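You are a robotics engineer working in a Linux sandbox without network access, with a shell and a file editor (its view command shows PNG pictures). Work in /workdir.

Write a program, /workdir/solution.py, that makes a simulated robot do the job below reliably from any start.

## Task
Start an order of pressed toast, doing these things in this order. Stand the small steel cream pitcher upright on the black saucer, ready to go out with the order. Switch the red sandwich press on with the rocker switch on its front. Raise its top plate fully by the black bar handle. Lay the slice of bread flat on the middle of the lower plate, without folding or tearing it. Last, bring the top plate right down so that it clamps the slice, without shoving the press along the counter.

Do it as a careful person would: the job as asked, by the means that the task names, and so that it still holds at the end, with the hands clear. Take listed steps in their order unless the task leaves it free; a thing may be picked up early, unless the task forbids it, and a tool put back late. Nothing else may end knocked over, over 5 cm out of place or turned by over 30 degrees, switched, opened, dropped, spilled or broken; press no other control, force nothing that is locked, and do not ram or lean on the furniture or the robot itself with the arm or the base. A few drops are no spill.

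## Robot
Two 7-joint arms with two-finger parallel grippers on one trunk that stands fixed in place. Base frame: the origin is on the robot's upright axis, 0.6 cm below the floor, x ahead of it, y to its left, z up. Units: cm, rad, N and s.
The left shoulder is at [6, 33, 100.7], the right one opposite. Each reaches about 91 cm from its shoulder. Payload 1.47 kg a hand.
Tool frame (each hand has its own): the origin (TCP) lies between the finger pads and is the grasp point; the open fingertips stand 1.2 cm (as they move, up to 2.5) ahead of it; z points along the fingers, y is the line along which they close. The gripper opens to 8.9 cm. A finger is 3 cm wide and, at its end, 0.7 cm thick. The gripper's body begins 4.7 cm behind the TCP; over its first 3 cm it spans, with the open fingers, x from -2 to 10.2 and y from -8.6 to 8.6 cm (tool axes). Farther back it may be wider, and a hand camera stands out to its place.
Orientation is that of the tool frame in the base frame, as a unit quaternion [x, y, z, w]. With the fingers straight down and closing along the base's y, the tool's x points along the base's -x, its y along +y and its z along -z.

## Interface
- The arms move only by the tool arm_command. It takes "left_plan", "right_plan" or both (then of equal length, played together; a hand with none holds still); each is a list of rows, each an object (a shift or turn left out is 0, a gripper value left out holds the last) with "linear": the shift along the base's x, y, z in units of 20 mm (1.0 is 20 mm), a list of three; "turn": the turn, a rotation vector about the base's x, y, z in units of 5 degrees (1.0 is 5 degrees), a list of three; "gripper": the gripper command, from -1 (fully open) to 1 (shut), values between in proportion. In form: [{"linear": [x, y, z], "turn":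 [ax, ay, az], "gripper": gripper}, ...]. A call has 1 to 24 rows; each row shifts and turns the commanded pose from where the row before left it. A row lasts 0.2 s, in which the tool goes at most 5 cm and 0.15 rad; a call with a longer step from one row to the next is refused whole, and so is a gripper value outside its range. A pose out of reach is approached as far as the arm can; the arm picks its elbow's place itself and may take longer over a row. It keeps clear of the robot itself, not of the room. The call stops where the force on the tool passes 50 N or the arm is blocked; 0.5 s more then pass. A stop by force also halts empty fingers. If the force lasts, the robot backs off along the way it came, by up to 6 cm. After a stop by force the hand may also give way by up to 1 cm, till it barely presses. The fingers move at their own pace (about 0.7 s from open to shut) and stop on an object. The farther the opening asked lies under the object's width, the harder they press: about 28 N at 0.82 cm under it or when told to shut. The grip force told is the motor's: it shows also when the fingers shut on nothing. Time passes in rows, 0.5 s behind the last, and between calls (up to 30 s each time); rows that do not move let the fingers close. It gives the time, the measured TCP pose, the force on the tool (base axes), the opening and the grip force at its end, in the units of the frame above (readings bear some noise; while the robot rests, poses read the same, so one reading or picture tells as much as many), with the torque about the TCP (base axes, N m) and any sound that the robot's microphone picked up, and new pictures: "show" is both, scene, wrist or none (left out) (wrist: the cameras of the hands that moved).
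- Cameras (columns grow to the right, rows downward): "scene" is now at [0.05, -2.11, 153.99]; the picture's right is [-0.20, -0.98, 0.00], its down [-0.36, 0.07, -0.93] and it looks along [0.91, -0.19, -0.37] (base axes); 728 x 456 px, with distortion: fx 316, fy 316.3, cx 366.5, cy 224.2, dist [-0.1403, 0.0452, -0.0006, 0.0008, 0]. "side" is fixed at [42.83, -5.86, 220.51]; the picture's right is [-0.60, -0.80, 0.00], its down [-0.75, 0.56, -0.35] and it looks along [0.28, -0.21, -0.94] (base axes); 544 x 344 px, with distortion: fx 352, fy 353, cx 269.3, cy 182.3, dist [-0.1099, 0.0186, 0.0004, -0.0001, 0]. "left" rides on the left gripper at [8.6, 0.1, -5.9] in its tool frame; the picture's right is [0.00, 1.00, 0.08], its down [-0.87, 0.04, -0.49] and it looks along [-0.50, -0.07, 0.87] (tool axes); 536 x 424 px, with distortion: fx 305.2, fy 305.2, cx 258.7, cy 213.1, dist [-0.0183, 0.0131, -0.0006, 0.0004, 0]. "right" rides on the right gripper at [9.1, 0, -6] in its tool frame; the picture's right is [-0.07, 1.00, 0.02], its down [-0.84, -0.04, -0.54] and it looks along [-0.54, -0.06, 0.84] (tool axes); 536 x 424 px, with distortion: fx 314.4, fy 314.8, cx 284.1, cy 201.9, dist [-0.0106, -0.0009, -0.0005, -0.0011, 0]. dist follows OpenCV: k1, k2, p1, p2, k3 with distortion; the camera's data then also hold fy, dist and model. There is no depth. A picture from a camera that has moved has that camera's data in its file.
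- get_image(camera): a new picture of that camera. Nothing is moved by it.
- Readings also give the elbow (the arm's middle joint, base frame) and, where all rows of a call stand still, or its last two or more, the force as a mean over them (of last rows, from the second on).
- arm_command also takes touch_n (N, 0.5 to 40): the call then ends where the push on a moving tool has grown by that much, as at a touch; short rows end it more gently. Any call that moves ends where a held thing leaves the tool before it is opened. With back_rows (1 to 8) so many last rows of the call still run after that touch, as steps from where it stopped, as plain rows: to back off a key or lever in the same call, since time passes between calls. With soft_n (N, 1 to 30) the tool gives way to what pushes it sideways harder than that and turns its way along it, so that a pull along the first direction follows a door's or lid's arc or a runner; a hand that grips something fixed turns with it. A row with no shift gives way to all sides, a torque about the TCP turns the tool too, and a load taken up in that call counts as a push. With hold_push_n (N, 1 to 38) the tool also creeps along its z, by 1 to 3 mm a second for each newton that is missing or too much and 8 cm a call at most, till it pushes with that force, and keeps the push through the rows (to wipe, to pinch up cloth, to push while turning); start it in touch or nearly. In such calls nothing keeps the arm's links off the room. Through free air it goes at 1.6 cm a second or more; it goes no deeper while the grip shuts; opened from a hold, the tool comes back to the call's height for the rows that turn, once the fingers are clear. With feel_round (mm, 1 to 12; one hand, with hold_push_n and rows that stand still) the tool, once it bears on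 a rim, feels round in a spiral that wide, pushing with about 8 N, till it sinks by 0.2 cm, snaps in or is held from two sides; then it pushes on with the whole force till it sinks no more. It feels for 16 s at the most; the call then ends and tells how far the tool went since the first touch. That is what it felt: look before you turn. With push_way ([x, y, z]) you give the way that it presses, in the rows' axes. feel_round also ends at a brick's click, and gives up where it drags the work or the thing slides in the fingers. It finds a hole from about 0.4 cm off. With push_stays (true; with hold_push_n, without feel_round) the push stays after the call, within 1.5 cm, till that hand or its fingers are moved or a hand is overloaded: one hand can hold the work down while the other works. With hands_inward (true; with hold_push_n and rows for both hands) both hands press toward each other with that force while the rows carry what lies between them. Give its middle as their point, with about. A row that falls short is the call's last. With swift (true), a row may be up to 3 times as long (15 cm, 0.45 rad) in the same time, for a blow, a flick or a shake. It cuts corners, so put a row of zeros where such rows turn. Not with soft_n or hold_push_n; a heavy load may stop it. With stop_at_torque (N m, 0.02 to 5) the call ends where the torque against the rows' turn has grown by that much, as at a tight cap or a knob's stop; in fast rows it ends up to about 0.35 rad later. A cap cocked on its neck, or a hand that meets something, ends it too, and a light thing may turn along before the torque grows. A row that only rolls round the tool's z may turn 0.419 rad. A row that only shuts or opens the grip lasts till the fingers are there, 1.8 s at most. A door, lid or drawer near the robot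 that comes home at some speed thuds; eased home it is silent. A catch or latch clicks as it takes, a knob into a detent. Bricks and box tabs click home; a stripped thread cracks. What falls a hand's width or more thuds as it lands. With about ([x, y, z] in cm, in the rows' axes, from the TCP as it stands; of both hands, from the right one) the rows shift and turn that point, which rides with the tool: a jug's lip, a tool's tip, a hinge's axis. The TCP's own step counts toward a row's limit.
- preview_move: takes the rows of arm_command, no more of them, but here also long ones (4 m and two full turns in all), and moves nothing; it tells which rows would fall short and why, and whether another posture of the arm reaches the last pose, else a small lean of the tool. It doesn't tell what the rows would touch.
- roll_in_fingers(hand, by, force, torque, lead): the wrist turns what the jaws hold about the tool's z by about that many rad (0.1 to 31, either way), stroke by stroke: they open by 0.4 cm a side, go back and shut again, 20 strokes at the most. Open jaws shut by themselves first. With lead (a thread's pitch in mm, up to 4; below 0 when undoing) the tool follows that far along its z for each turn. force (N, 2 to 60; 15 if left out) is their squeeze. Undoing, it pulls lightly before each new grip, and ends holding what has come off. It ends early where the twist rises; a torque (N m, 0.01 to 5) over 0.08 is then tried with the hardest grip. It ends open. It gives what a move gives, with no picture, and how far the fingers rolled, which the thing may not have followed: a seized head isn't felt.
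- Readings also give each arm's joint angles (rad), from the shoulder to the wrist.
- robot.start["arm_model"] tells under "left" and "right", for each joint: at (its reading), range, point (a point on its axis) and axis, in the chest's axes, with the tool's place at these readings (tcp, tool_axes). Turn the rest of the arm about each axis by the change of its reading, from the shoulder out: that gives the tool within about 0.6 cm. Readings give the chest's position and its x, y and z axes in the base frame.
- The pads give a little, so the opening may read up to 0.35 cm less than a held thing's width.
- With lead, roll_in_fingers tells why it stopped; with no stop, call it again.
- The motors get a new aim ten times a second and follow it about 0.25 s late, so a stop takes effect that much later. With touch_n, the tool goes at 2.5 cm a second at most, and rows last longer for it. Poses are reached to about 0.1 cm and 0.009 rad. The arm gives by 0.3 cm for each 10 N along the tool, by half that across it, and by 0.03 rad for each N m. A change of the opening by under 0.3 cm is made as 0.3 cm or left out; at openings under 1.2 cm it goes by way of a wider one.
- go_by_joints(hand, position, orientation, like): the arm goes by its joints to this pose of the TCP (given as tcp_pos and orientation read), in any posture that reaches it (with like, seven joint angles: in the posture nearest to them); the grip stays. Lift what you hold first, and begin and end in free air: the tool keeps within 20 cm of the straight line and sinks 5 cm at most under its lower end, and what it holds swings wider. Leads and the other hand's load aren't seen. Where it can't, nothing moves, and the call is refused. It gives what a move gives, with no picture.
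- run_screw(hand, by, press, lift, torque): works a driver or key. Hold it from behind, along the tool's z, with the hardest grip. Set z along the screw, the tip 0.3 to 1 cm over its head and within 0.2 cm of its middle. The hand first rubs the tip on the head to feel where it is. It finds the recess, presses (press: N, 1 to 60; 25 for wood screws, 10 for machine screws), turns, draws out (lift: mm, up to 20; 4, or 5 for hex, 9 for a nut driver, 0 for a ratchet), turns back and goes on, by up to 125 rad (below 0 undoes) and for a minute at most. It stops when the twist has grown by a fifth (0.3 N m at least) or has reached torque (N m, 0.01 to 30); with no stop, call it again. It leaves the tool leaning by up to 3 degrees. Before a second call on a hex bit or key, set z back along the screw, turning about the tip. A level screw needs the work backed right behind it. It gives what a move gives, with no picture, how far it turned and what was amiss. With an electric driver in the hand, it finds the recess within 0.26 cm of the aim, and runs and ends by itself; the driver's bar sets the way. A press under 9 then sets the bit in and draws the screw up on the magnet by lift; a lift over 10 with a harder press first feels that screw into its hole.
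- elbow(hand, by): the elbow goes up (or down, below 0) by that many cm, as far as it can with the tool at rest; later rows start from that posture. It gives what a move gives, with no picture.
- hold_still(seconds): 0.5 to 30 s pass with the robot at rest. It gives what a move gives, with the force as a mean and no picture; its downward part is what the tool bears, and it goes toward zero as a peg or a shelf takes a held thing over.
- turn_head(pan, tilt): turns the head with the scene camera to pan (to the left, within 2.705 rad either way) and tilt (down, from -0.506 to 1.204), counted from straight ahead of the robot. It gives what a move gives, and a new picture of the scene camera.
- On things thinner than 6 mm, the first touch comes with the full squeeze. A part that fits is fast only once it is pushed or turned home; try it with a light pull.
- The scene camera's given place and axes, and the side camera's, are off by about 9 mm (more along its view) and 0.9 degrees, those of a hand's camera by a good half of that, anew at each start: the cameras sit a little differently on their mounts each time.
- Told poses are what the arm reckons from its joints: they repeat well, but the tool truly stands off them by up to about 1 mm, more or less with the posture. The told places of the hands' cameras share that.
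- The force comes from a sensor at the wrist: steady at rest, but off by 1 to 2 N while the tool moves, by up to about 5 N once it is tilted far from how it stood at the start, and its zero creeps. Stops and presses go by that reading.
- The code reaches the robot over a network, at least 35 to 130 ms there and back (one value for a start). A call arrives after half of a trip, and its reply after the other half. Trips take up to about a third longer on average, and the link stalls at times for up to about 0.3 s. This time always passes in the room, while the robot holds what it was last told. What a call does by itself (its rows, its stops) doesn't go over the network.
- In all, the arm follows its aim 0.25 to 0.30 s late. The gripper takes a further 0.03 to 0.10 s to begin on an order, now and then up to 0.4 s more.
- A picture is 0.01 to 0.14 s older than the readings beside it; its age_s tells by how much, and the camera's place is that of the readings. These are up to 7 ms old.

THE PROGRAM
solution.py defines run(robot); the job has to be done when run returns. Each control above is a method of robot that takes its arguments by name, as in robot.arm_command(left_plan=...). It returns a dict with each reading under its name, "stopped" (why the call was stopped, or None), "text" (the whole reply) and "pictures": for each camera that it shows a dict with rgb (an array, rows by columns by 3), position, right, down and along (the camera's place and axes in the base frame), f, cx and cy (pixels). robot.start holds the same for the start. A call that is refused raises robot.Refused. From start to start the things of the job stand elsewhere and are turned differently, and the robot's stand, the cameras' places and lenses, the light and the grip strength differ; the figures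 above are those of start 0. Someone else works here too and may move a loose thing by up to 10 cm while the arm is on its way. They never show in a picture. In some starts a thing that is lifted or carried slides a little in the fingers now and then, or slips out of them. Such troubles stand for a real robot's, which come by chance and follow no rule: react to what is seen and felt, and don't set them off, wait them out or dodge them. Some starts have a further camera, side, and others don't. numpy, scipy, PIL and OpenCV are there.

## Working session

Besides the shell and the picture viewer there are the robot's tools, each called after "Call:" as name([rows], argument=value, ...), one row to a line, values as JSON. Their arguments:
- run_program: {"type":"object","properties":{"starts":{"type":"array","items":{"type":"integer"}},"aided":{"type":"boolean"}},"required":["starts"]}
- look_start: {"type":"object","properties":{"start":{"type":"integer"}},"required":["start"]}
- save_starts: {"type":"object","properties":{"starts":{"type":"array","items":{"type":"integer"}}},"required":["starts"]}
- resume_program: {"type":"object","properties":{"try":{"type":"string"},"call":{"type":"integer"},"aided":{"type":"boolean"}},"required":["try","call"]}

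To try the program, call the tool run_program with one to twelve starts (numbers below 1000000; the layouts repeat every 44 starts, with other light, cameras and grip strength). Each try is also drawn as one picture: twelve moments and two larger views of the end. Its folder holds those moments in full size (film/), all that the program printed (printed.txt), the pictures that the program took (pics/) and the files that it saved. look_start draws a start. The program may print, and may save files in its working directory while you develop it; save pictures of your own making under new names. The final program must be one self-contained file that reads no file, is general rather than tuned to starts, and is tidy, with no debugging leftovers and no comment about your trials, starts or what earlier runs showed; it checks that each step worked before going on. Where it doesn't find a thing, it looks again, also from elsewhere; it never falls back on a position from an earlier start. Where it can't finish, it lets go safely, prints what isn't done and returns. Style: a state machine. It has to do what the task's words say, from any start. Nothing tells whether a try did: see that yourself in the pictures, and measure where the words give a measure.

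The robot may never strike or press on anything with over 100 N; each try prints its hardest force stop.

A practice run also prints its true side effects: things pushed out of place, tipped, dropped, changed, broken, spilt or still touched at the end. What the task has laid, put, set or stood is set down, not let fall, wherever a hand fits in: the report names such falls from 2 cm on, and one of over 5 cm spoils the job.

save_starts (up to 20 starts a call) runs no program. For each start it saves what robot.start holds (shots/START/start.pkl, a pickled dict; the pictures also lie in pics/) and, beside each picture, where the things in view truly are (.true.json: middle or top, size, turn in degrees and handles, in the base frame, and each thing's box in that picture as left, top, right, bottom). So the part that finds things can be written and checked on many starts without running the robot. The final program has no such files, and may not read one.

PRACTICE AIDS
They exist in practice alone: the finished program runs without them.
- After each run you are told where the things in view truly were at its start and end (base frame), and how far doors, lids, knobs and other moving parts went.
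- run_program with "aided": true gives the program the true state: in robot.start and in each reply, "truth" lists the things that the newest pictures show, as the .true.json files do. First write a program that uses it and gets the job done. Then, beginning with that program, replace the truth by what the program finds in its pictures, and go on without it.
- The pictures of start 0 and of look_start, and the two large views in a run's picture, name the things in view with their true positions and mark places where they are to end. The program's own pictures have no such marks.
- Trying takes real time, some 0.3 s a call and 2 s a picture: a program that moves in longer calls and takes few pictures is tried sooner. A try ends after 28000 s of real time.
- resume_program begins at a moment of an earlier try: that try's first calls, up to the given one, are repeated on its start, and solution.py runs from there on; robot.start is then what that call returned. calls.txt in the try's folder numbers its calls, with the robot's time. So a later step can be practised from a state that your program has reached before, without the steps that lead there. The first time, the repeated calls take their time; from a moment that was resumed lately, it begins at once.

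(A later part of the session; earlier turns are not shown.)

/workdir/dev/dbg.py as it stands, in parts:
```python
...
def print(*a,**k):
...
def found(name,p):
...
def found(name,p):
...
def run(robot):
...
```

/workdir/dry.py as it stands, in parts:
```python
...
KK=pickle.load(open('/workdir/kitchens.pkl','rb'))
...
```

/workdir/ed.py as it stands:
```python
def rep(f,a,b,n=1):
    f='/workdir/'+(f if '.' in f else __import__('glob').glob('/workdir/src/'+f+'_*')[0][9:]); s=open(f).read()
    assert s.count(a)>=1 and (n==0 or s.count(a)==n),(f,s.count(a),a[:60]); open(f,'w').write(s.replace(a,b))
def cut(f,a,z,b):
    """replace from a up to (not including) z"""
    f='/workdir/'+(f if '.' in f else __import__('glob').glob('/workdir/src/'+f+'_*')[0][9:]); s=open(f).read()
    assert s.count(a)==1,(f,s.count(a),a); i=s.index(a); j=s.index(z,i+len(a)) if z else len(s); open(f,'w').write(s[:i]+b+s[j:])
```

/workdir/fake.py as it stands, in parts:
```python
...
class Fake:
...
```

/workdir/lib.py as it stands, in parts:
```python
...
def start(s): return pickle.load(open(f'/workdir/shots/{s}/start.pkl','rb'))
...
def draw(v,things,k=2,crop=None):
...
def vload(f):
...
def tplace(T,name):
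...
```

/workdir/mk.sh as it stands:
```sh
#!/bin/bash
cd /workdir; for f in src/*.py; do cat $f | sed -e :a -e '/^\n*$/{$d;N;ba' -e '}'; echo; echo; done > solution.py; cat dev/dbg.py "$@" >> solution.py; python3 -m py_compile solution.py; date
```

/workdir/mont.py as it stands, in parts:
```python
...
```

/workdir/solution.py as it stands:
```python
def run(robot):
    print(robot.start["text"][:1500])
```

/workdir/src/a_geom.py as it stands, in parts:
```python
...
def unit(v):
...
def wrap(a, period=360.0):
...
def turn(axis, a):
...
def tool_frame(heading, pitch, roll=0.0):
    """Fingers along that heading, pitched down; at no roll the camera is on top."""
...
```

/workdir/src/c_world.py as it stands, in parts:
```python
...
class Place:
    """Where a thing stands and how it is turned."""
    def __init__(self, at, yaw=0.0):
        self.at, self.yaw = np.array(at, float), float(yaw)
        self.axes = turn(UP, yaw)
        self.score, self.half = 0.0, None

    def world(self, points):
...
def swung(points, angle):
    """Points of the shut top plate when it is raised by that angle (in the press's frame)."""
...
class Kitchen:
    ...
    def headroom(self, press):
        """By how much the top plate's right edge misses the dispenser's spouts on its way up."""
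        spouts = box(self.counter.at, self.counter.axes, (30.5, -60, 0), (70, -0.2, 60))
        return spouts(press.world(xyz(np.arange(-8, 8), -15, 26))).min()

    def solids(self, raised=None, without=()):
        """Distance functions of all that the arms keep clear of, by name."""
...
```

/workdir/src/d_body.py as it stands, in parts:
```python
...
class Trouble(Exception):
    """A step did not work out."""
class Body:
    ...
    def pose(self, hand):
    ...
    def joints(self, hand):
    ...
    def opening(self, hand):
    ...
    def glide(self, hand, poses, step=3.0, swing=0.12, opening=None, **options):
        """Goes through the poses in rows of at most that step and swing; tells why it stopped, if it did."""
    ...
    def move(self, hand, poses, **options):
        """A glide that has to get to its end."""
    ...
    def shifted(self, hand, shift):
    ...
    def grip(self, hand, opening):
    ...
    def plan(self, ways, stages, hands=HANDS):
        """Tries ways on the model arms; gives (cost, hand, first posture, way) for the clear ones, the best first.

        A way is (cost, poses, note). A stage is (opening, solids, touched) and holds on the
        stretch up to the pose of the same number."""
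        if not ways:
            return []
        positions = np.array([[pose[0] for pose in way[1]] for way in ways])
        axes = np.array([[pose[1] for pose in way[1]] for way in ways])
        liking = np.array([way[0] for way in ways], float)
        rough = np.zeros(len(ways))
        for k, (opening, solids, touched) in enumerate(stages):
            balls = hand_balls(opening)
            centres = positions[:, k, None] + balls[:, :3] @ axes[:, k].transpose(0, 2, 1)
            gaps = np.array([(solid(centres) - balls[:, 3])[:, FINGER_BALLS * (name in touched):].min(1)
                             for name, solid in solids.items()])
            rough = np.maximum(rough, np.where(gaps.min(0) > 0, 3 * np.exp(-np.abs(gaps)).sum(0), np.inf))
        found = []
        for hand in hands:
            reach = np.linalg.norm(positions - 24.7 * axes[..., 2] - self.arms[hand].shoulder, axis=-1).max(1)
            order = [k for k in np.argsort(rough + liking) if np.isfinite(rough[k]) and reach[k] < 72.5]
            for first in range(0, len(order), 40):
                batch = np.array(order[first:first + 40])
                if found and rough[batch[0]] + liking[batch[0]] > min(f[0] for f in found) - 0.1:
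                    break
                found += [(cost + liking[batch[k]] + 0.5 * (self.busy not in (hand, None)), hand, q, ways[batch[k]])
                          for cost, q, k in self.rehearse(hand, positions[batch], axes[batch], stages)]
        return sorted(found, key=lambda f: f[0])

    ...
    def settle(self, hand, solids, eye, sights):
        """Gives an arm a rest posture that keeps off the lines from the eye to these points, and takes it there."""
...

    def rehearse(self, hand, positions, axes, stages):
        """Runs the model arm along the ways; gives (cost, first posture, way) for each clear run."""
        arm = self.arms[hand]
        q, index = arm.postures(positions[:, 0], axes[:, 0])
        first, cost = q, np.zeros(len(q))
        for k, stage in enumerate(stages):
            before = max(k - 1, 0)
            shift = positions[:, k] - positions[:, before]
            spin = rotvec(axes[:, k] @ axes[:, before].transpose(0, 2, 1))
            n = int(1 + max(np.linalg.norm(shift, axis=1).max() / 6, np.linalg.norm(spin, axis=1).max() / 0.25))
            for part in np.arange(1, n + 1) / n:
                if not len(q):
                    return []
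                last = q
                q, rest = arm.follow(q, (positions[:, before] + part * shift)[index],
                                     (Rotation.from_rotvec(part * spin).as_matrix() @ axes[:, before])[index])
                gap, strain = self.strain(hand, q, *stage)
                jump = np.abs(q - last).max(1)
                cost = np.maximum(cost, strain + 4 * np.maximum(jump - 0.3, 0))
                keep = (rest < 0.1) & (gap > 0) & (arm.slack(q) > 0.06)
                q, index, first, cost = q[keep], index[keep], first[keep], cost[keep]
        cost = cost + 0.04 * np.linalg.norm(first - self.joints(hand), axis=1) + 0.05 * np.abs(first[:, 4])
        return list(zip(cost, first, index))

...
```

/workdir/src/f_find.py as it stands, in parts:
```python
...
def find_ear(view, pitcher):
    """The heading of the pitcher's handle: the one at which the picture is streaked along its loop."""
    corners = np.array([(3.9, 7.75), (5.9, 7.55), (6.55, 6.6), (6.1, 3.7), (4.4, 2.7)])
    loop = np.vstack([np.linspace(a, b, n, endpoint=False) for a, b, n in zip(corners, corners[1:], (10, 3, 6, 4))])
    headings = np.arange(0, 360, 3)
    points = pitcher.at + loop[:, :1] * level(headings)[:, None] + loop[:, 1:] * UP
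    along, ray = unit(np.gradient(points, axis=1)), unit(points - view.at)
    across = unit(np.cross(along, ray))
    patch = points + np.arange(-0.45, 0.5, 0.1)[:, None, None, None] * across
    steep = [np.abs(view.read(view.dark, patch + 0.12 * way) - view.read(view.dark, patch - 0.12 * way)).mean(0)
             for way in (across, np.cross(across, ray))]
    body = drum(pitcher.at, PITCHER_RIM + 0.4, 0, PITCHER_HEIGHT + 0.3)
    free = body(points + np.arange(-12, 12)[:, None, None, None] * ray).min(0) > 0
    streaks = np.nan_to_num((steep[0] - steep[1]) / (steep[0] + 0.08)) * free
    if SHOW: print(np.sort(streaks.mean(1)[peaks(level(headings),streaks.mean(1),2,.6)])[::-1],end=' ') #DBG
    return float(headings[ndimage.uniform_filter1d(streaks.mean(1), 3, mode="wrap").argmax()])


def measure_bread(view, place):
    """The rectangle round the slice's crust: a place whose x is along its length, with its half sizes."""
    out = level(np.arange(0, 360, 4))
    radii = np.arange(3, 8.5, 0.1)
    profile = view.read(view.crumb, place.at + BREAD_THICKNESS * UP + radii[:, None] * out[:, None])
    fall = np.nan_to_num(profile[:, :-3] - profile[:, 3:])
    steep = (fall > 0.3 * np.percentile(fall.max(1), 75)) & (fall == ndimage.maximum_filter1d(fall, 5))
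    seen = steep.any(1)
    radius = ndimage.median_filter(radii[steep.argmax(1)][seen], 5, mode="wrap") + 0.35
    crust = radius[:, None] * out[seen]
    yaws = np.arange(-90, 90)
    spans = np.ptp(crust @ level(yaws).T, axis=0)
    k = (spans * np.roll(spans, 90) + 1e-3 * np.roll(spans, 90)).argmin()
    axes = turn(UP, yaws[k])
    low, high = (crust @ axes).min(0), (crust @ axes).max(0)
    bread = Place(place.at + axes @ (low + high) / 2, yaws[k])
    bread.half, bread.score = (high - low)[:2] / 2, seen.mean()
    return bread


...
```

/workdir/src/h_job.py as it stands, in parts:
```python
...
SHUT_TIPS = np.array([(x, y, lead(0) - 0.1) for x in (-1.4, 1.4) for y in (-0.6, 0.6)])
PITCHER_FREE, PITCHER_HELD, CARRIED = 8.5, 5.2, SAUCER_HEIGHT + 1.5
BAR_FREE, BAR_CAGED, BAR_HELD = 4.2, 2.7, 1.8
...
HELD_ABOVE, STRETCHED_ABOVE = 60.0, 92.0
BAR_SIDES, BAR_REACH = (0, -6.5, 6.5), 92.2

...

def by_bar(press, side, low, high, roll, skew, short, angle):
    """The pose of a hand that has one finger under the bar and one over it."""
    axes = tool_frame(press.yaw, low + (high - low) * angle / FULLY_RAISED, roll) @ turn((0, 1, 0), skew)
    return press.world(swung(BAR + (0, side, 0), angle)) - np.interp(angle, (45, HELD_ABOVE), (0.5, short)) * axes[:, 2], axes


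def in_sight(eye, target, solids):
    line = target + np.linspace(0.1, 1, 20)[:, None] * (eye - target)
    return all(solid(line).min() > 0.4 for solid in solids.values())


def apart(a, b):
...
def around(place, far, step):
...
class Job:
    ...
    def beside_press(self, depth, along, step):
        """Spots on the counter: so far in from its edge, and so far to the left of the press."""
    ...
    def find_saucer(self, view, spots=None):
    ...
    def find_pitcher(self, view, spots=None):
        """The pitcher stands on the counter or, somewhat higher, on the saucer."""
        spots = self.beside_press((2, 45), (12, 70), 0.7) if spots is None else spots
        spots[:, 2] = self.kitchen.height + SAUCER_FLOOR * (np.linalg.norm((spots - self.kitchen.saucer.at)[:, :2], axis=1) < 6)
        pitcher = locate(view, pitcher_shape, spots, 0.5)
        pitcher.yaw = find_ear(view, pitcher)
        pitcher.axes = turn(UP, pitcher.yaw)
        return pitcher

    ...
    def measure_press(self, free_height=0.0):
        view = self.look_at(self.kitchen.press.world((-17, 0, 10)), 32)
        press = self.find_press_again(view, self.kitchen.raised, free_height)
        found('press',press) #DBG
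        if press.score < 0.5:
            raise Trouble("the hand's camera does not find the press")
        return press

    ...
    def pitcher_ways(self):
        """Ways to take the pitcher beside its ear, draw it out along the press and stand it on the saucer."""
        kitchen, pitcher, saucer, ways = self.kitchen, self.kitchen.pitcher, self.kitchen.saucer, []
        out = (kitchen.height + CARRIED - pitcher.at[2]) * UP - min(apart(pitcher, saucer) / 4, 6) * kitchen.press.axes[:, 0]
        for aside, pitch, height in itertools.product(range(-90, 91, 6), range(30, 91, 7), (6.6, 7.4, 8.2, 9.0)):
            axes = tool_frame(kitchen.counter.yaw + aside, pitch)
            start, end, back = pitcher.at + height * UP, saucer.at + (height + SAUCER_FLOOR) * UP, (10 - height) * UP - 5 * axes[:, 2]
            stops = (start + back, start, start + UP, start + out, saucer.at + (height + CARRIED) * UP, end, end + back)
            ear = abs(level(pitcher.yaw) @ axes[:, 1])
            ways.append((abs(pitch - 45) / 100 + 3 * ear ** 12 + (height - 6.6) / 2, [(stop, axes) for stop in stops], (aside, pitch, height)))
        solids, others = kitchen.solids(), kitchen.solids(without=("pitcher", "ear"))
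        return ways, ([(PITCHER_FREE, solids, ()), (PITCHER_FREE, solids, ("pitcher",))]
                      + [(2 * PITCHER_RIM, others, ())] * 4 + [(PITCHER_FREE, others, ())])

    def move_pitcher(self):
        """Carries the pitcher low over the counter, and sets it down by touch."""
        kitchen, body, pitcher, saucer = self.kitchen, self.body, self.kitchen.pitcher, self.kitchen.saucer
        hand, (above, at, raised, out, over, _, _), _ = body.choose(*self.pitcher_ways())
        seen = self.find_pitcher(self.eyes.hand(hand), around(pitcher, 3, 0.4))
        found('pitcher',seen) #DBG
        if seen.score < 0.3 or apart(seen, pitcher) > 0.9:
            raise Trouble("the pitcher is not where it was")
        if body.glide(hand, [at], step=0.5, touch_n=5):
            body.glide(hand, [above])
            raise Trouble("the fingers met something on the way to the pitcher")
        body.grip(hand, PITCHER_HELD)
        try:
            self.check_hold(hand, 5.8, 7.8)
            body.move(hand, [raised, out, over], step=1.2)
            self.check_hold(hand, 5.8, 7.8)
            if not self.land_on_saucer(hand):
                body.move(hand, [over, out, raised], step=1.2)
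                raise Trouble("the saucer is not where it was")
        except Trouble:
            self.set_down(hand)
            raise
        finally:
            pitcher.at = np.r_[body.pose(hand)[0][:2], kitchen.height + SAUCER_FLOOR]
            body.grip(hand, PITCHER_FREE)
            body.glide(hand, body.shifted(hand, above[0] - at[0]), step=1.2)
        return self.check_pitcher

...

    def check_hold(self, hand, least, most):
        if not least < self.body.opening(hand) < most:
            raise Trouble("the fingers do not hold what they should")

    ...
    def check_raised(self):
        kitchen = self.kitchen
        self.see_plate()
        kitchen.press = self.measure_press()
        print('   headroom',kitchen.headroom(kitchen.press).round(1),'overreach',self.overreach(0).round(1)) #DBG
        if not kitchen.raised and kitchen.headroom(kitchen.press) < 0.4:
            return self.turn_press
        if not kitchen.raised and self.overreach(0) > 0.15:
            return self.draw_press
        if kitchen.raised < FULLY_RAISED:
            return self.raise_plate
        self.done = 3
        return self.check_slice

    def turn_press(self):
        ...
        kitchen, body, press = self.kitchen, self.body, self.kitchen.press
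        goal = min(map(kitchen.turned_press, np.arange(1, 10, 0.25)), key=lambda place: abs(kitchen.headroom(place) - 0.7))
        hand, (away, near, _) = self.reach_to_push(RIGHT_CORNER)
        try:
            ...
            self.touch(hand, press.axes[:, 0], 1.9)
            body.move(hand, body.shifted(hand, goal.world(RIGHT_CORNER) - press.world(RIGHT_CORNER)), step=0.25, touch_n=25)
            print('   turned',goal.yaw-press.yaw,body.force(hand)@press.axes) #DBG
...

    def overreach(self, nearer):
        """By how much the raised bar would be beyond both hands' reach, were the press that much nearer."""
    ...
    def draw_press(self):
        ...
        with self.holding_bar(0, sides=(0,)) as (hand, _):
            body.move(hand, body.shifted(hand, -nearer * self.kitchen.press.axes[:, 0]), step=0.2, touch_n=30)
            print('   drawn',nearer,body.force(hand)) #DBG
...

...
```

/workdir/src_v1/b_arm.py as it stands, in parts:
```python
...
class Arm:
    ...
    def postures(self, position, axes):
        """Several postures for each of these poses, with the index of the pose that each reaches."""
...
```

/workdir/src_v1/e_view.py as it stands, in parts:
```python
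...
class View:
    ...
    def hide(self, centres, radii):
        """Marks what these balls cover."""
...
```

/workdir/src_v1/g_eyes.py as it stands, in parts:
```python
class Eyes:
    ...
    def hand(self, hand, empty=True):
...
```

Call:
resume_program(try="019_start5", call=42)

```text
start 5: the program ran to its end; ended at 84 s after 0 calls; force stops 0; side effects: cream pitcher is still touched; picture: runs/020_start5/film.png
truly, at the start (base frame, cm): cream pitcher middle [67.7, -39.3, 95.4], turned 65.0 degrees; saucer middle [71.9, -14.1, 92.0], turned -139.0 degrees; sandwich press plate middle [45.5, -54.1, 100.2], turned to -0.0 degrees (shut 0.0, open 100.0); slice of bread middle [53.7, -26.0, 91.6]
truly, at the end (base frame, cm): cream pitcher middle [61.4, -36.7, 95.9], turned 73.0 degrees; saucer middle [73.8, -10.9, 92.0], turned -147.0 degrees; sandwich press plate middle [45.5, -54.1, 100.2], turned to -0.0 degrees (shut 0.0, open 100.0); slice of bread middle [53.7, -26.0, 91.6]; soup kettle heat dial middle [73.9, -43.9, 96.1], turned to 210.0 degrees (shut 210.0, open 0.0); sandwich press middle [47.4, -55.4, 94.3], turned -125.0 degrees; soup kettle middle [90.8, -39.1, 105.9], turned -74.0 degrees; soup drawer middle [50.1, -33.9, 75.6], slid to 6.29 (shut 0.0, open 34.0); soup spoon middle [58.1, -36.3, 72.7], turned 143.0 degrees; soup spoon middle [61.7, -31.5, 72.7], turned 141.0 degrees; soup spoon middle [54.2, -41.0, 72.7], turned 141.0 degrees; soup spoon middle [65.3, -26.9, 72.7], turned 141.0 degrees; soup spoon middle [50.4, -45.4, 72.7], turned 142.0 degrees; soup kettle lid middle [90.8, -39.1, 123.4], turned -74.0 degrees; soup spoon middle [46.7, -50.2, 72.7], turned 143.0 degrees; batter cup middle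 [78.6, 2.7, 96.4], turned 126.0 degrees
truly, parts that move: sandwich press plate turns from 0 (shut) to 100 (open) degrees: -0 at the start, -0 to -0 on the way, -0 at the end; soup kettle heat dial turns from 210 (shut) to 0 (open) degrees: 210 at the start, 210 to 210 on the way, 210 at the end; soup drawer slides from 0 (shut) to 340 (open) mm: 62.9 at the start, 62.9 to 62.9 on the way, 62.9 at the end; waffle drawer slides from 0 (shut) to 340 (open) mm: 0 at the start, 0 to 0 on the way, 0 at the end
t: 83.6
left_tcp_pos: [51.4, 34.74, 122.4]
left_orientation: [0.979, 0.028, 0.201, -0.034]
left_wrist_force: [-0.1, -0.1, -0.5]
left_wrist_torque: [0.03, -0.05, -0.02]
left_opening: 8.89
left_grip_force: 0.1
left_joint angles: [-0.241, -0.328, 0.183, 1.77, 0.002, 1.288, 0.0]
left_elbow: [1.81, 31.02, 130.07]
right_tcp_pos: [61.99, -36.7, 103.07]
right_orientation: [0.88, 0.425, 0.191, -0.095]
right_wrist_force: [-2.5, 0.7, 4.1]
right_wrist_torque: [0.16, 0.2, 0.01]
right_opening: 5.95
right_grip_force: 26.0
right_joint angles: [-1.182, 0.234, 1.077, 1.812, 0.197, 1.005, -1.129]
right_elbow: [13.8, -39.8, 128.62]
right joints allow a turn about the tool's z of: [4.189, -2.618]
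chest position: [-0.02, -0.0, 100.71]
chest axes: [[1.0, 0.0, 0.0002], [0.0, 1.0, -0.0001], [-0.0002, 0.0001, 1.0]]
head pan, tilt: [-0.628, 0.607]
```

Call:
resume_program(try="019_start5", call=43)

```text
start 5: the program ran to its end; ended at 85 s after 0 calls; force stops 0; side effects: cream pitcher is still touched; picture: runs/021_start5/film.png
truly, at the start (base frame, cm): cream pitcher middle [67.7, -39.3, 95.4], turned 65.0 degrees; saucer middle [71.9, -14.1, 92.0], turned -139.0 degrees; sandwich press plate middle [45.5, -54.1, 100.2], turned to -0.0 degrees (shut 0.0, open 100.0); slice of bread middle [53.7, -26.0, 91.6]
truly, at the end (base frame, cm): cream pitcher middle [64.4, -38.5, 95.9], turned 77.0 degrees; saucer middle [73.8, -10.9, 92.0], turned -147.0 degrees; sandwich press plate middle [45.5, -54.1, 100.2], turned to -0.0 degrees (shut 0.0, open 100.0); slice of bread middle [53.7, -26.0, 91.6]; soup kettle heat dial middle [73.9, -43.9, 96.1], turned to 210.0 degrees (shut 210.0, open 0.0); soup kettle middle [90.8, -39.1, 105.9], turned -74.0 degrees; sandwich press middle [47.4, -55.4, 94.3], turned -125.0 degrees; soup drawer middle [50.1, -33.9, 75.6], slid to 6.29 (shut 0.0, open 34.0); soup spoon middle [58.1, -36.3, 72.7], turned 143.0 degrees; soup kettle lid middle [90.8, -39.1, 123.4], turned -74.0 degrees; soup spoon middle [61.7, -31.5, 72.7], turned 141.0 degrees; soup spoon middle [54.2, -41.0, 72.7], turned 141.0 degrees; soup spoon middle [65.3, -26.9, 72.7], turned 141.0 degrees; soup spoon middle [50.4, -45.4, 72.7], turned 142.0 degrees; soup spoon middle [46.7, -50.2, 72.7], turned 143.0 degrees; batter cup middle [78.6, 2.7, 96.4], turned 126.0 degrees
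truly, parts that move: sandwich press plate turns from 0 (shut) to 100 (open) degrees: -0 at the start, -0 to -0 on the way, -0 at the end; soup kettle heat dial turns from 210 (shut) to 0 (open) degrees: 210 at the start, 210 to 210 on the way, 210 at the end; soup drawer slides from 0 (shut) to 340 (open) mm: 62.9 at the start, 62.9 to 62.9 on the way, 62.9 at the end
t: 84.9
left_tcp_pos: [51.34, 34.77, 122.42]
left_orientation: [0.978, 0.028, 0.202, -0.034]
left_wrist_force: [0.0, 0.1, -0.5]
left_wrist_torque: [0.01, -0.03, -0.03]
left_opening: 8.89
left_grip_force: 0.1
left_joint angles: [-0.241, -0.328, 0.183, 1.77, 0.002, 1.288, 0.0]
left_elbow: [1.81, 31.02, 130.07]
right_tcp_pos: [65.33, -38.71, 102.61]
right_orientation: [0.878, 0.426, 0.194, -0.096]
right_wrist_force: [-6.0, 3.5, 21.3]
right_wrist_torque: [0.23, 0.56, -0.04]
right_opening: 6.05
right_grip_force: 27.6
right_joint angles: [-1.051, 0.401, 0.988, 1.66, 0.051, 1.028, -1.063]
right_elbow: [16.8, -43.1, 126.52]
right joints allow a turn about the tool's z of: [4.363, -2.618]
chest position: [-0.07, 0.05, 100.7]
chest axes: [[1.0, 0.0, 0.0007], [0.0, 1.0, -0.0004], [-0.0007, 0.0004, 1.0]]
head pan, tilt: [-0.628, 0.607]
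```

```bash
cd /workdir && python - <<'E'
from lib import *
ims=[]
for f in ('v07','v08','v13'):
    v=vload(glob.glob('runs/019_start5/'+f+'*')[0]); t=v.p['truth']['cream pitcher']; print(v.tag,v.p['opening'],v.p['pose'][0],t['centre'],t['tilt'],t['foot_top_z']); ims.append(draw(v,[],1))
ims.append(cv2.resize(cv2.imread(sorted(glob.glob('runs/020_start5/film/*'))[-1]),(678,424)))
cv2.imwrite('pics/m.png',np.hstack(ims[1:]))
E
```

```text
019:5/v07_move_pitcher_right 8.47 [ 63.96 -40.85 105.48] [65.7, -37.4, 95.4] 0 [90.9, 99.9]
019:5/v08_move_pitcher_right 5.95 [ 72.09 -14.01 103.57] [70.5, -15.4, 96.8] 46 [89.1, 104.4]
019:5/v13_move_pitcher_right 6.23 [ 73.98 -11.08 103.46] [73.4, -9.6, 98.2] 1 [93.6, 102.8]
```

View /workdir/pics/m.png

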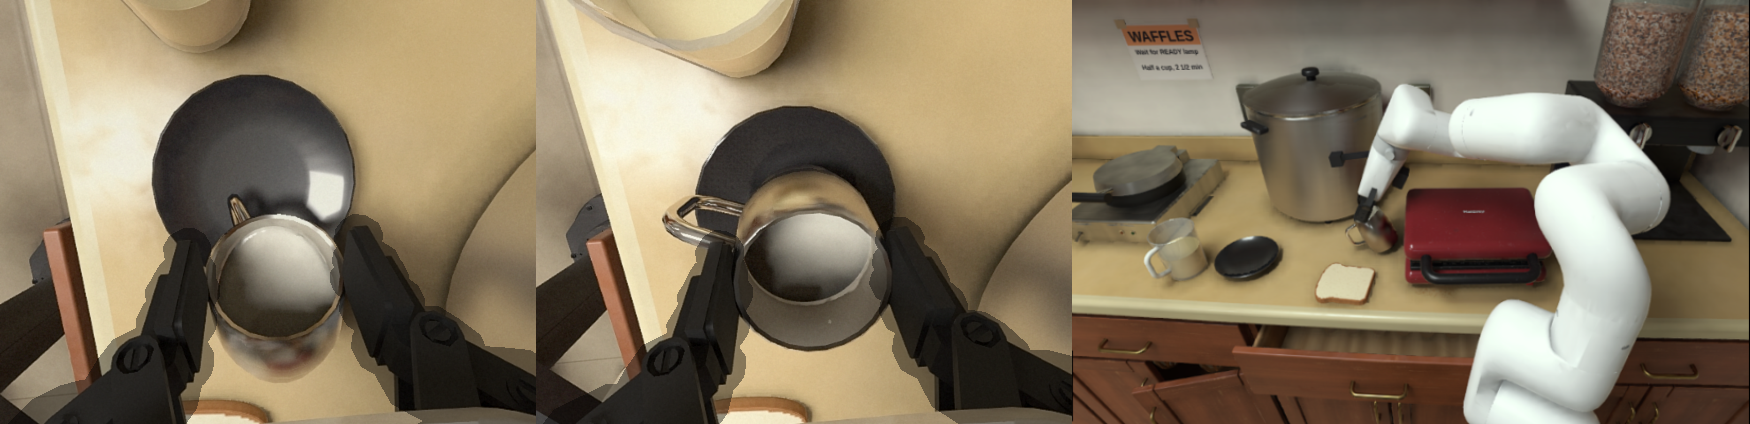

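```bash
cd /workdir && export OMP_NUM_THREADS=1 OPENBLAS_NUM_THREADS=1; for d in runs/01[2-9]_*; do [ -f $d/log.txt ] && echo $d $(grep -A1 "== move_pitcher" $d/log.txt | grep -o "chose.*)\]") $(grep sunk $d/log.txt); done; python - <<'E'
from lib import *
for f in sorted(glob.glob('runs/01[2-9]_*/v*move_pitcher*')):
    v=vload(f)
    if v.p['opening']<8:
        t=v.p['truth']['cream pitcher']; print(v.tag[:10],v.p['opening'],'tcp',(v.p['pose'][0][2]-v.K.height-CARRIED).round(1),'foot',round(t['foot_top_z'][0]-v.K.height,1),t['tilt'],(tplace(v.p['truth'],'pitcher').at-v.p['pose'][0])[:2])
E
ONLY=pitch python dry.py | grep "START\|pitch" | grep -v "^pitch.* \[([-0-9]*, [0-9]*)\]" | cut -c1-50 | paste - - ; sed -n 1,200p src/a_geom.py | grep -n -A4 "def lead"
```

```text
runs/012_start0
runs/012_start16
runs/012_start18
runs/012_start19
runs/012_start6
runs/012_start9
runs/013_start0
runs/014_start0
runs/015_start0
runs/016_start0
runs/017_start0
runs/018_start0
runs/019_start0 chose right 3.44 [(42, 51, 9.0)] sunk -0.33
runs/019_start15 sunk 0.0
runs/019_start17 chose left 2.46 [(-66, 72, 7.4)] sunk -0.08
runs/019_start5 sunk -0.78
runs/019_start57 sunk -0.49
runs/019_start6 chose right 4.45 [(42, 44, 9.0)] sunk -0.0
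runs/019_start60 sunk -0.05
runs/019_start7 chose left 3.17 [(54, 58, 9.0)] sunk -0.48
012:0/v06_ 6.29 tcp 8.9 foot 2.7 0 [0.1  0.01]
012:16/v06 6.43 tcp 9.0 foot 3.6 0 [-0.05 -0.09]
012:18/v06 6.32 tcp 9.0 foot 2.9 2 [ 0.02 -0.02]
012:19/v06 6.94 tcp 7.4 foot 3.5 0 [ 0.1  -0.25]
012:6/v06_ 6.88 tcp 9.0 foot 3.5 0 [-0.11 -0.04]
012:9/v06_ 6.72 tcp 9.0 foot 3.7 0 [0.16 0.17]
019:0/v06_ 6.44 tcp 9.0 foot 3.1 2 [0.02 0.04]
019:15/v06 7.0 tcp 8.2 foot 3.5 0 [-0.1  -0.12]
019:17/v06 6.96 tcp 7.4 foot 3.5 0 [ 0.05 -0.11]
019:5/v08_ 5.95 tcp 9.0 foot -1.8 46 [-1.91 -2.91]
019:5/v13_ 6.23 tcp 8.9 foot 2.7 1 [0.15 0.11]
019:57/v06 6.47 tcp 8.9 foot 3.0 1 [-0.17  0.02]
019:6/v06_ 6.8 tcp 9.0 foot 3.6 0 [-0.19 -0.23]
019:60/v06 6.4 tcp 9.0 foot 3.5 0 [ 0.03 -0.07]
019:7/v06_ 6.4 tcp 8.9 foot 3.1 0 [-0.2   0.06]
START 0 counter yaw 3 robot [-56.  64.]	pitch right 3.29 [(42, 51, 9.0)] [-0.25  0.69  0.6
START 2 counter yaw -5 robot [-50.  36.]	pitch left 2.12 [(-54, 51, 7.4)] [-0.26  0.74  0.6
START 3 counter yaw 2 robot [-46.  40.]	pitch left 2.54 [(-66, 65, 6.6)] [-0.07  0.76  0.6
START 4 counter yaw -39 robot [-55.  38.]	pitch right 1.87 [(90, 86, 7.4)] [-0.21  0.5  -0. 
START 5 counter yaw -38 robot [-50.  40.]	pitch right 3.08 [(90, 65, 9.0)] [-1.06  0.44  0.9
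START 6 counter yaw 4 robot [-31.  25.]	pitch left 4.31 [(42, 44, 9.0)] [ 0.42  0.05  0.27
START 7 counter yaw -5 robot [-45.  20.]	pitch left 2.53 [(54, 58, 9.0)] [ 0.87  0.78 -0.77
START 8 counter yaw -43 robot [-55.  33.]	pitch right 2.02 [(90, 79, 8.2)] [-0.84  0.56  0.8
START 9 counter yaw -44 robot [-46.  31.]	pitch right 3.03 [(90, 65, 9.0)] [-1.25  0.04  0.8
START 10 counter yaw 4 robot [-45.  38.]	pitch left 4.55 [(-54, 72, 8.2)] [ 0.3   0.83  0.0
START 11 counter yaw -3 robot [-41.  34.]	pitch left 1.97 [(66, 58, 7.4)] [ 0.9   0.82 -0.79
START 12 counter yaw 7 robot [-40.  48.]	pitch left 2.42 [(90, 86, 6.6)] [ 0.47  0.72 -0.04
START 13 counter yaw -2 robot [-51.  26.]	pitch left 4.33 [(-36, 44, 9.0)] [-0.26  0.52  0.6
START 14 counter yaw 4 robot [-46.  39.]	pitch left 3.51 [(-24, 44, 9.0)] [ 0.39  0.29 -0.0
START 15 counter yaw -42 robot [-48.  39.]	pitch right 1.99 [(90, 79, 8.2)] [-1.21  0.25  0.9
START 16 counter yaw 6 robot [-51.  35.]	pitch left 7.76 [(-36, 30, 9.0)] [-0.62  0.5   0.9
START 17 counter yaw -7 robot [-47.  18.]	pitch left 2.44 [(-48, 51, 7.4)] [-0.73  0.48  0.9
START 18 counter yaw -48 robot [-52.  33.]	pitch right 2.38 [(-78, 86, 9.0)] [-0.31  0.4   0.
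START 19 counter yaw 41 robot [-48.  65.]	pitch left 1.92 [(84, 86, 7.4)] [ 0.42  0.65 -0.86
73:def lead(opening):
74-    """How far the fingertips stand ahead of the TCP at that opening."""
75-    return np.sqrt(5.5 ** 2 - (opening / 2 - 0.9) ** 2) - 2.99
76-
77-
```

```bash
cd /workdir && export OMP_NUM_THREADS=1 OPENBLAS_NUM_THREADS=1; cat > t12.py <<'E'
from dry import *
def two(s):
    f=Fake(s); j=Job(f); K=j.kitchen; b=j.body
    for n,(at,yaw) in KK[s].items(): p=Place(at,yaw); p.score=1; setattr(K,n,p)
    eye=np.array(f.start['pictures']['scene']['position'])
    with contextlib.redirect_stdout(io.StringIO()):
        for h in HANDS: b.settle(h,K.solids(),eye,j.beside_press((0,61),(-35,56),30))
    ways,st=j.pitcher_ways(); S=K.solids(); c=K.pitcher.at+8*UP
    o='%d gaps %.1f %.1f '%(s,S['top plate'](c)-3.2,S['kettle'](c)-3.2)
    for h in (6.6,7.4,8.2,9.0):
        p=b.plan([w for w in ways if w[2][2]==h],st)
        o+=' | %.1f %s'%(p[0][0]-(h-6.6)/2,p[0][3][2][:2]) if p else ' | -'
    return o
with multiprocessing.Pool(2) as p: print('\n'.join(p.map(two,[0,5,6,7,9,10,13,14,16,18])))
E
time python t12.py
```

```text
0 gaps 5.8 3.8  | 5.4 (48, 58) | 4.1 (48, 51) | 2.9 (42, 51) | 2.1 (42, 51)
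5 gaps 5.2 3.7  | 3.9 (90, 72) | 3.2 (90, 65) | 2.3 (90, 65) | 1.9 (90, 65)
6 gaps 6.1 1.8  | 7.9 (54, 51) | 6.0 (84, 58) | 4.2 (48, 44) | 3.0 (42, 44)
7 gaps 4.3 6.8  | 3.1 (54, 65) | 2.4 (54, 65) | 1.8 (54, 65) | 1.3 (54, 58)
9 gaps 3.5 3.7  | 4.3 (90, 79) | 3.3 (90, 72) | 2.4 (90, 65) | 1.8 (90, 65)
10 gaps 1.3 7.0  | 4.7 (-54, 72) | 4.2 (-54, 72) | 3.7 (-54, 72) | 3.2 (60, 58)
13 gaps 6.2 5.5  | 6.2 (-36, 58) | 5.4 (-36, 58) | 4.1 (-36, 51) | 3.1 (-36, 44)
14 gaps 5.3 3.6  | 4.8 (-30, 51) | 3.9 (-30, 44) | 3.2 (-24, 51) | 2.3 (-24, 44)
16 gaps 2.8 3.7  | - | - | 7.9 (-36, 44) | 6.6 (-36, 30)
18 gaps 3.0 6.2  | 3.2 (-66, 79) | 2.4 (-66, 79) | 1.7 (-78, 86) | 1.2 (-78, 86)
real	0m18.451s
user	0m32.158s
sys	0m0.263s
```

```bash
cd /workdir && export OMP_NUM_THREADS=1 OPENBLAS_NUM_THREADS=1; grep -h -B3 "sunk" runs/019*/log.txt | grep "found saucer" | awk '{print $(NF-5),$(NF-6)}' | tr '\n' ';'; python - <<'E'
from ed import *
rep('h','8.5, 5.2, SAUCER_HEIGHT + 1.5','8.5, 5.2, SAUCER_HEIGHT + 2.1')
rep('h','+ (height - 6.6) / 2,','+ (height - 6.6) ** 2 / 2,')
rep('h','BAR_SIDES, BAR_REACH = (0, -6.5, 6.5), 92.2','BAR_SIDES, BAR_REACH = (0, -6.5, 6.5), 92.0\nGIVE_IN_PUSH, GIVE_IN_PULL = 0.35, 0.55')
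cut('h','def by_bar','def in_sight','''def by_bar(press, side, low, high, roll, skew, short, angle):
    """The pose of a hand that has one finger under the bar and one over it. Near the top it bears
    down a little, since a press that is lifted off its feet swings round."""
    axes = tool_frame(press.yaw, low + (high - low) * angle / FULLY_RAISED, roll) @ turn((0, 1, 0), skew)
    return (press.world(swung(BAR + (0, side, 0), angle)) - np.interp(angle, (45, HELD_ABOVE), (0.5, short)) * axes[:, 2]
            - np.interp(angle, (HELD_ABOVE, STRETCHED_ABOVE), (0, 0.4)) * UP), axes


''')
rep('h','''        out = (kitchen.height + CARRIED - pitcher.at[2]) * UP - min(apart(pitcher, saucer) / 4, 6) * kitchen.press.axes[:, 0]
''','''        lift = (kitchen.height + CARRIED - pitcher.at[2]) * UP
        out = lift - min(apart(pitcher, saucer) / 4, 6) * kitchen.press.axes[:, 0]
''')
rep('h','start, start + UP, start + out','start, start + lift, start + out')
cut('h','''        if body.glide(hand, [at], step=0.5, touch_n=5):''','    def check_hold','''        if abs(wrap(seen.yaw - pitcher.yaw)) > 15 and seen.clarity > pitcher.clarity:
            kitchen.pitcher = seen
            return self.move_pitcher
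        if body.glide(hand, [at], step=0.5, touch_n=5):
            body.glide(hand, [above])
            raise Trouble("the fingers met something on the way to the pitcher")
        body.grip(hand, PITCHER_HELD)
        try:
            self.check_hold(hand, 5.8, 7.8)
            body.move(hand, [raised, out, over], step=1.2)
            self.check_hold(hand, 5.8, 7.8)
            if not self.land_on_saucer(hand, above[0] - at[0]):
                body.move(hand, [over, out, raised], step=1.2)
                raise Trouble("the saucer is not where it was")
        except Trouble:
            self.set_down(hand)
            raise
        finally:
            pitcher.at = np.r_[body.pose(hand)[0][:2], kitchen.height + SAUCER_FLOOR]
            body.grip(hand, PITCHER_FREE)
            body.glide(hand, body.shifted(hand, above[0] - at[0]), step=1.2)
        return self.check_pitcher

    def set_down(self, hand):
        """Lowers the pitcher, if it is still held, till it stands; gives how far that was."""
        body, height = self.body, self.body.pose(hand)[0][2]
        if body.opening(hand) > 5.8:
            body.glide(hand, body.shifted(hand, -(CARRIED + 0.5) * UP), step=0.2, touch_n=3)
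        return height - body.pose(hand)[0][2]

    def land_on_saucer(self, hand, back):
        """Follows the saucer if it shows elsewhere, and sets the pitcher down; tells whether it stands on the saucer."""
        kitchen, body, saucer = self.kitchen, self.body, self.kitchen.saucer
        view = self.eyes.hand(hand, empty=False)
        view.hide(saucer.at + (CARRIED + np.array([2.5, 5, 7.5]))[:, None] * UP, [4.2] * 3)
        seen = self.find_saucer(view, around(saucer, 11, 0.8))
        found('saucer',seen) #DBG
        there = seen.score > 0.15 and apart(seen, saucer) < 1.0
        if seen.score > 0.3 and not there:
            kitchen.saucer, shift = seen, seen.at - saucer.at
            poses = [body.shifted(hand, way)[0] for way in (shift, shift - CARRIED * UP, shift - CARRIED * UP + back)]
            if not body.can_go(hand, poses, (PITCHER_FREE, kitchen.solids(without=("pitcher", "ear")), ())):
                return False
            body.move(hand, poses[:1], step=1.2)
        sunk=self.set_down(hand); print('   sunk',round(sunk-(CARRIED - SAUCER_FLOOR),2)) #DBG
        return sunk < CARRIED - SAUCER_FLOOR / 2 or there #DBG
        return self.set_down(hand) < CARRIED - SAUCER_FLOOR / 2 or there

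''')
rep('h','pitcher.yaw = find_ear(view, pitcher)','pitcher.yaw, pitcher.clarity = find_ear(view, pitcher)')
rep('c','self.score, self.half = 0.0, None','self.score, self.clarity, self.half = 0.0, 0.0, None')
rep('f','''"""The heading of the pitcher's handle: the one at which the picture is streaked along its loop."""''','''"""The heading of the pitcher's ear, at which the picture is streaked along its loop, and how clearly it is."""''')
cut('f','''    if SHOW: print(np.sort(streaks''','\n\ndef measure_bread','''    clarity = ndimage.uniform_filter1d(streaks.mean(1), 3, mode="wrap")
    return float(headings[clarity.argmax()]), clarity.max()
''')
rep('d','''                found += [(cost + liking[batch[k]] + 0.5 * (self.busy not in (hand, None)), hand, q, ways[batch[k]])
                          for cost, q, k in self.rehearse(hand, positions[batch], axes[batch], stages)]''','''                postures = self.arms[hand].postures(positions[batch, 0], axes[batch, 0])
                found += [(cost + liking[batch[k]] + 0.5 * (self.busy not in (hand, None)), hand, q, ways[batch[k]])
                          for cost, q, k in self.rehearse(hand, *postures, positions[batch], axes[batch], stages)]''')
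rep('d','''    def rehearse(self, hand, positions, axes, stages):
        """Runs the model arm along the ways; gives (cost, first posture, way) for each clear run."""
        arm = self.arms[hand]
        q, index = arm.postures(positions[:, 0], axes[:, 0])
        first, cost = q, np.zeros(len(q))''','''    def can_go(self, hand, poses, stage):
        """Whether the way through these poses is clear from the present posture."""
        positions, axes = (np.array([part]) for part in zip(self.aim[hand], *poses))
        return bool(self.rehearse(hand, self.joints(hand)[None], np.zeros(1, int), positions, axes, [stage] * (len(poses) + 1)))

    def rehearse(self, hand, q, index, positions, axes, stages):
        """Runs the model arm from each posture along the way of its index; gives (cost, first posture, index) for the clear runs."""
        arm, first, cost = self.arms[hand], q, np.zeros(len(q))''')
rep('h','if press.score < 0.5:','if press.score < 0.45:')
rep('c','(30.5, -60, 0), (70, -0.2, 60)','(32, -60, 0), (70, -0.45, 60)')
rep('h','''        if not kitchen.raised and kitchen.headroom(kitchen.press) < 0.4:
            return self.turn_press
        if not kitchen.raised and self.overreach(0) > 0.15:
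            return self.draw_press
''','''        if not kitchen.raised and kitchen.headroom(kitchen.press) < 0.4 and self.visits[self.turn_press] < 2:
            return self.turn_press
        if not kitchen.raised and self.overreach(0) > 0.25 and self.visits[self.draw_press] < 2:
            return self.draw_press
''')
rep('h','''np.arange(1, 10, 0.25)), key=lambda place: abs(kitchen.headroom(place) - 0.7))''','''np.arange(0.5, 8, 0.25)), key=lambda place: abs(kitchen.headroom(place) - 0.65))
        shift = goal.world(RIGHT_CORNER) - press.world(RIGHT_CORNER)''')
rep('h','body.shifted(hand, goal.world(RIGHT_CORNER) - press.world(RIGHT_CORNER))','body.shifted(hand, shift + GIVE_IN_PUSH * unit(shift))')
rep('h','-nearer * self.kitchen.press.axes[:, 0]','-(nearer + GIVE_IN_PULL) * self.kitchen.press.axes[:, 0]')
E
grep -n SHOW src/*.py; ./mk.sh; python dry.py 6 7 13 17 | cut -c1-100
```

```text
err 0.48;0.62 0.0>;err 0.71;0.54 -0.0>;0.52 0.0>;err 0.42;0.14 -0.0>;err 0.46;src/a_geom.py:25:SHOW = False #DBG
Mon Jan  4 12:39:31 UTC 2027
START 6 counter yaw 4 robot [-31.  25.]
settle   rest left 0.91 13.7 12.9 [ 1.26 -0.65 -0.21  1.42  0.    0.78  0.  ]
settle   rest right 2.19 8.8 5.1 [ 0.41 -0.11  0.25  1.34  0.    0.51  0.  ]
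look right 0.14 [(0, 70)] [ 0.11 -0.86  0.49  2.25  0.05  1.01  0.48]
feel right 1.5 [(-12, 0, 50)] [ 0.19 -0.56  0.94  2.44 -0.24  0.7  -0.35]
pitch right 0.23 [(15, 70)] [-0.86 -0.49  1.75  1.59  0.03  0.86  0.71]
pitch right 5.5 [(48, 44, 8.2)] [-0.04  0.33  0.83  1.91 -0.29  0.22  0.02]
switch right 4.0 [(40, 30, -60)] [-0.98 -0.35  0.24  2.95 -1.79 -1.18 -0.47]
turn   no route right [-0.01 -0.95  0.37  2.56  0.05  1.03 -1.31]
   no route right [-0.16 -1.01  0.47  2.56  0.2   1.05 -1.44]
 right 1.76 [(-20, 60, -105)] [-0.44 -1.15  0.61  2.54  0.48  1.14 -1.68]
raise right 3.47 (0, 20, 25, -90, -15, 0.5) [ 0.24 -1.17  1.11  2.85 -0.33  0.66 -0.11]
slide right 1.9 [(<[32.28 16.39 90.7 ] 94.2>, (-175.8192015609105), 90)] [ 0.48  0.62  0.83  1.08 -0
   slow 23
lay right 1.59 [(0, 25, -90, 0)] [ 0.57  0.13  1.02  2.04 -1.16  1.28  0.45]
check right 0.16 [(0, 70)] [ 0.03 -0.77  0.59  2.48  0.07  0.68  0.5 ]
lower right 3.2 (0, 20, 25, -90, 0, 0.5) [ 0.26  0.05  0.21  1.58 -0.73  0.51 -0.76]
park
START 7 counter yaw -5 robot [-45.  20.]
settle   rest left 0.49 21.3 15.1 [ 0.3  -0.44 -0.59  1.52  0.    0.72  0.  ]
settle   rest right 2.35 7.4 6.5 [-0.77 -0.5   0.59  1.92  0.    0.7   0.  ]
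look right 0.14 [(0, 70)] [-0.19 -0.62  0.64  2.04 -0.01  0.97  0.56]
feel right 1.78 [(-12, 0, 50)] [ 0.05 -0.03  0.92  2.07 -0.79  0.88 -0.05]
pitch right 0.31 [(30, 70)] [ 0.77  0.3   0.21  1.34 -0.51  0.9   0.71]
pitch left 3.19 [(54, 65, 7.4)] [ 0.74  0.84 -0.72  0.74  0.13  1.49  1.12]
switch right 5.82 [(50, 35, -75)] [-1.25 -0.5   0.75  2.52  1.31  1.46  2.83]
raise right 3.31 (0, 20, 25, 90, 15, 0.5) [-0.15 -1.18  1.04  2.98 -0.14  0.09  2.63]
slide left 2.3 [(<[48.19 17.11 92.2 ] 85.0>, (-5.040946045102226), 90)] [ 0.42  0.09 -0.1   1.62  0.
   slow 19
lay left 1.75 [(15, 25, 90, 0)] [ 1.1  -0.73 -0.26  2.72 -1.29  1.    0.16]
check left 0.14 [(0, 70)] [ 1.93  0.19 -1.1   1.74 -0.46  0.82  1.02]
lower right 3.93 (0, 20, 25, 90, 15, 0.5) [-1.99 -0.76  1.82  1.03  0.43  0.69  1.8 ]
park
START 13 counter yaw -2 robot [-51.  26.]
settle   rest left 0.53 21.8 11.0 [ 0.3  -0.44 -0.59  1.52  0.    0.72  0.  ]
settle   rest right 1.65 8.9 6.5 [ 0.39 -0.11  0.11  1.39  0.    1.09  0.  ]
look right 0.12 [(0, 70)] [-0.35 -0.43  0.75  1.95 -0.05  0.85  0.51]
feel right 1.48 [(12, 0, 50)] [ 1.48  0.86 -0.77  1.07 -0.05  1.   -0.48]
pitch right 0.24 [(15, 70)] [ 1.33  0.63 -0.73  1.01  0.01  1.    0.61]
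pitch left 5.87 [(-36, 51, 8.2)] [-0.22  0.57  0.59  1.4  -0.03  0.62 -0.46]
switch left 2.24 [(40, 20, -45)] [ 1.73  1.1  -0.91  1.09 -0.46  1.3   2.56]
turn left 1.6 [(-20, 50, -105)] [ 1.67  0.33 -0.83  1.73  0.02  0.52  2.18]
raise right 3.97 (0, 20, 10, -90, 15, 0.5) [-0.63 -0.79  1.53  2.7   0.88 -0.35 -1.26]
slide left 2.52 [(<[54.05 13.24 90.8 ] 87.5>, (-2.479341785269458), 90)] [ 0.36  0.3   0.    1.39 -0
   slow 21
lay right 1.9 [(0, 20, -90, 0)] [ 0.94  0.24  0.15  1.86 -1.2   0.96  0.26]
check right 0.15 [(0, 70)] [ 0.04 -0.18  0.42  2.09 -0.48  0.61  0.83]
lower right 3.78 (0, 20, 10, -90, 15, 0.5) [ 0.79  0.59 -0.79  1.3   0.4   0.01 -1.51]
park
START 17 counter yaw -7 robot [-47.  18.]
settle   rest left 0.52 25.3 11.1 [ 0.45 -0.7  -0.56  1.35  0.    1.63  0.  ]
settle   rest right 2.13 10.2 6.0 [-0.77 -0.5   0.59  1.92  0.    0.7   0.  ]
look left 0.15 [(0, 70)] [-0.09 -0.34  0.83  1.82 -0.22  0.97  0.74]
feel left 1.58 [(12, 0, 65)] [-0.03 -0.39 -0.02  2.41  0.1   0.69  1.33]
pitch left 0.13 [(0, 70)] [ 0.19 -0.52 -0.16  2.24 -0.02  0.69 -0.09]
pitch left 2.36 [(-48, 51, 7.4)] [-0.73  0.48  0.97  1.59  0.15  0.8  -0.95]
switch right 3.71 [(50, 20, -30)] [-0.96 -0.78  0.7   2.89  1.79  1.47 -2.69]
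raise right 3.07 (0, 20, 10, -90, 0, 0.5) [-0.18 -1.09  1.12  2.85 -0.19  0.05 -0.36]
slide left 2.81 [(<[52.16 22.16 92.3 ] 83.0>, (-7.047380178505925), 90)] [ 0.25  0.3  -0.05  1.34  0
   slow 20
lay left 2.02 [(15, 30, 90, 15)] [ 0.73 -0.73 -0.25  2.76 -1.35  0.66 -0.01]
check left 0.15 [(0, 70)] [ 1.   -0.11 -0.17  1.97 -0.68  0.8   1.07]
lower right 3.66 (0, 20, 25, -90, 15, 0.5) [-0.15  0.47  0.77  1.15 -0.69  0.53 -1.05]
park
```

```bash
cd /workdir && sed -i '/^SHOW = False/d' src/a_geom.py && ./mk.sh
```

```text
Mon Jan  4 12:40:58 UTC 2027
```

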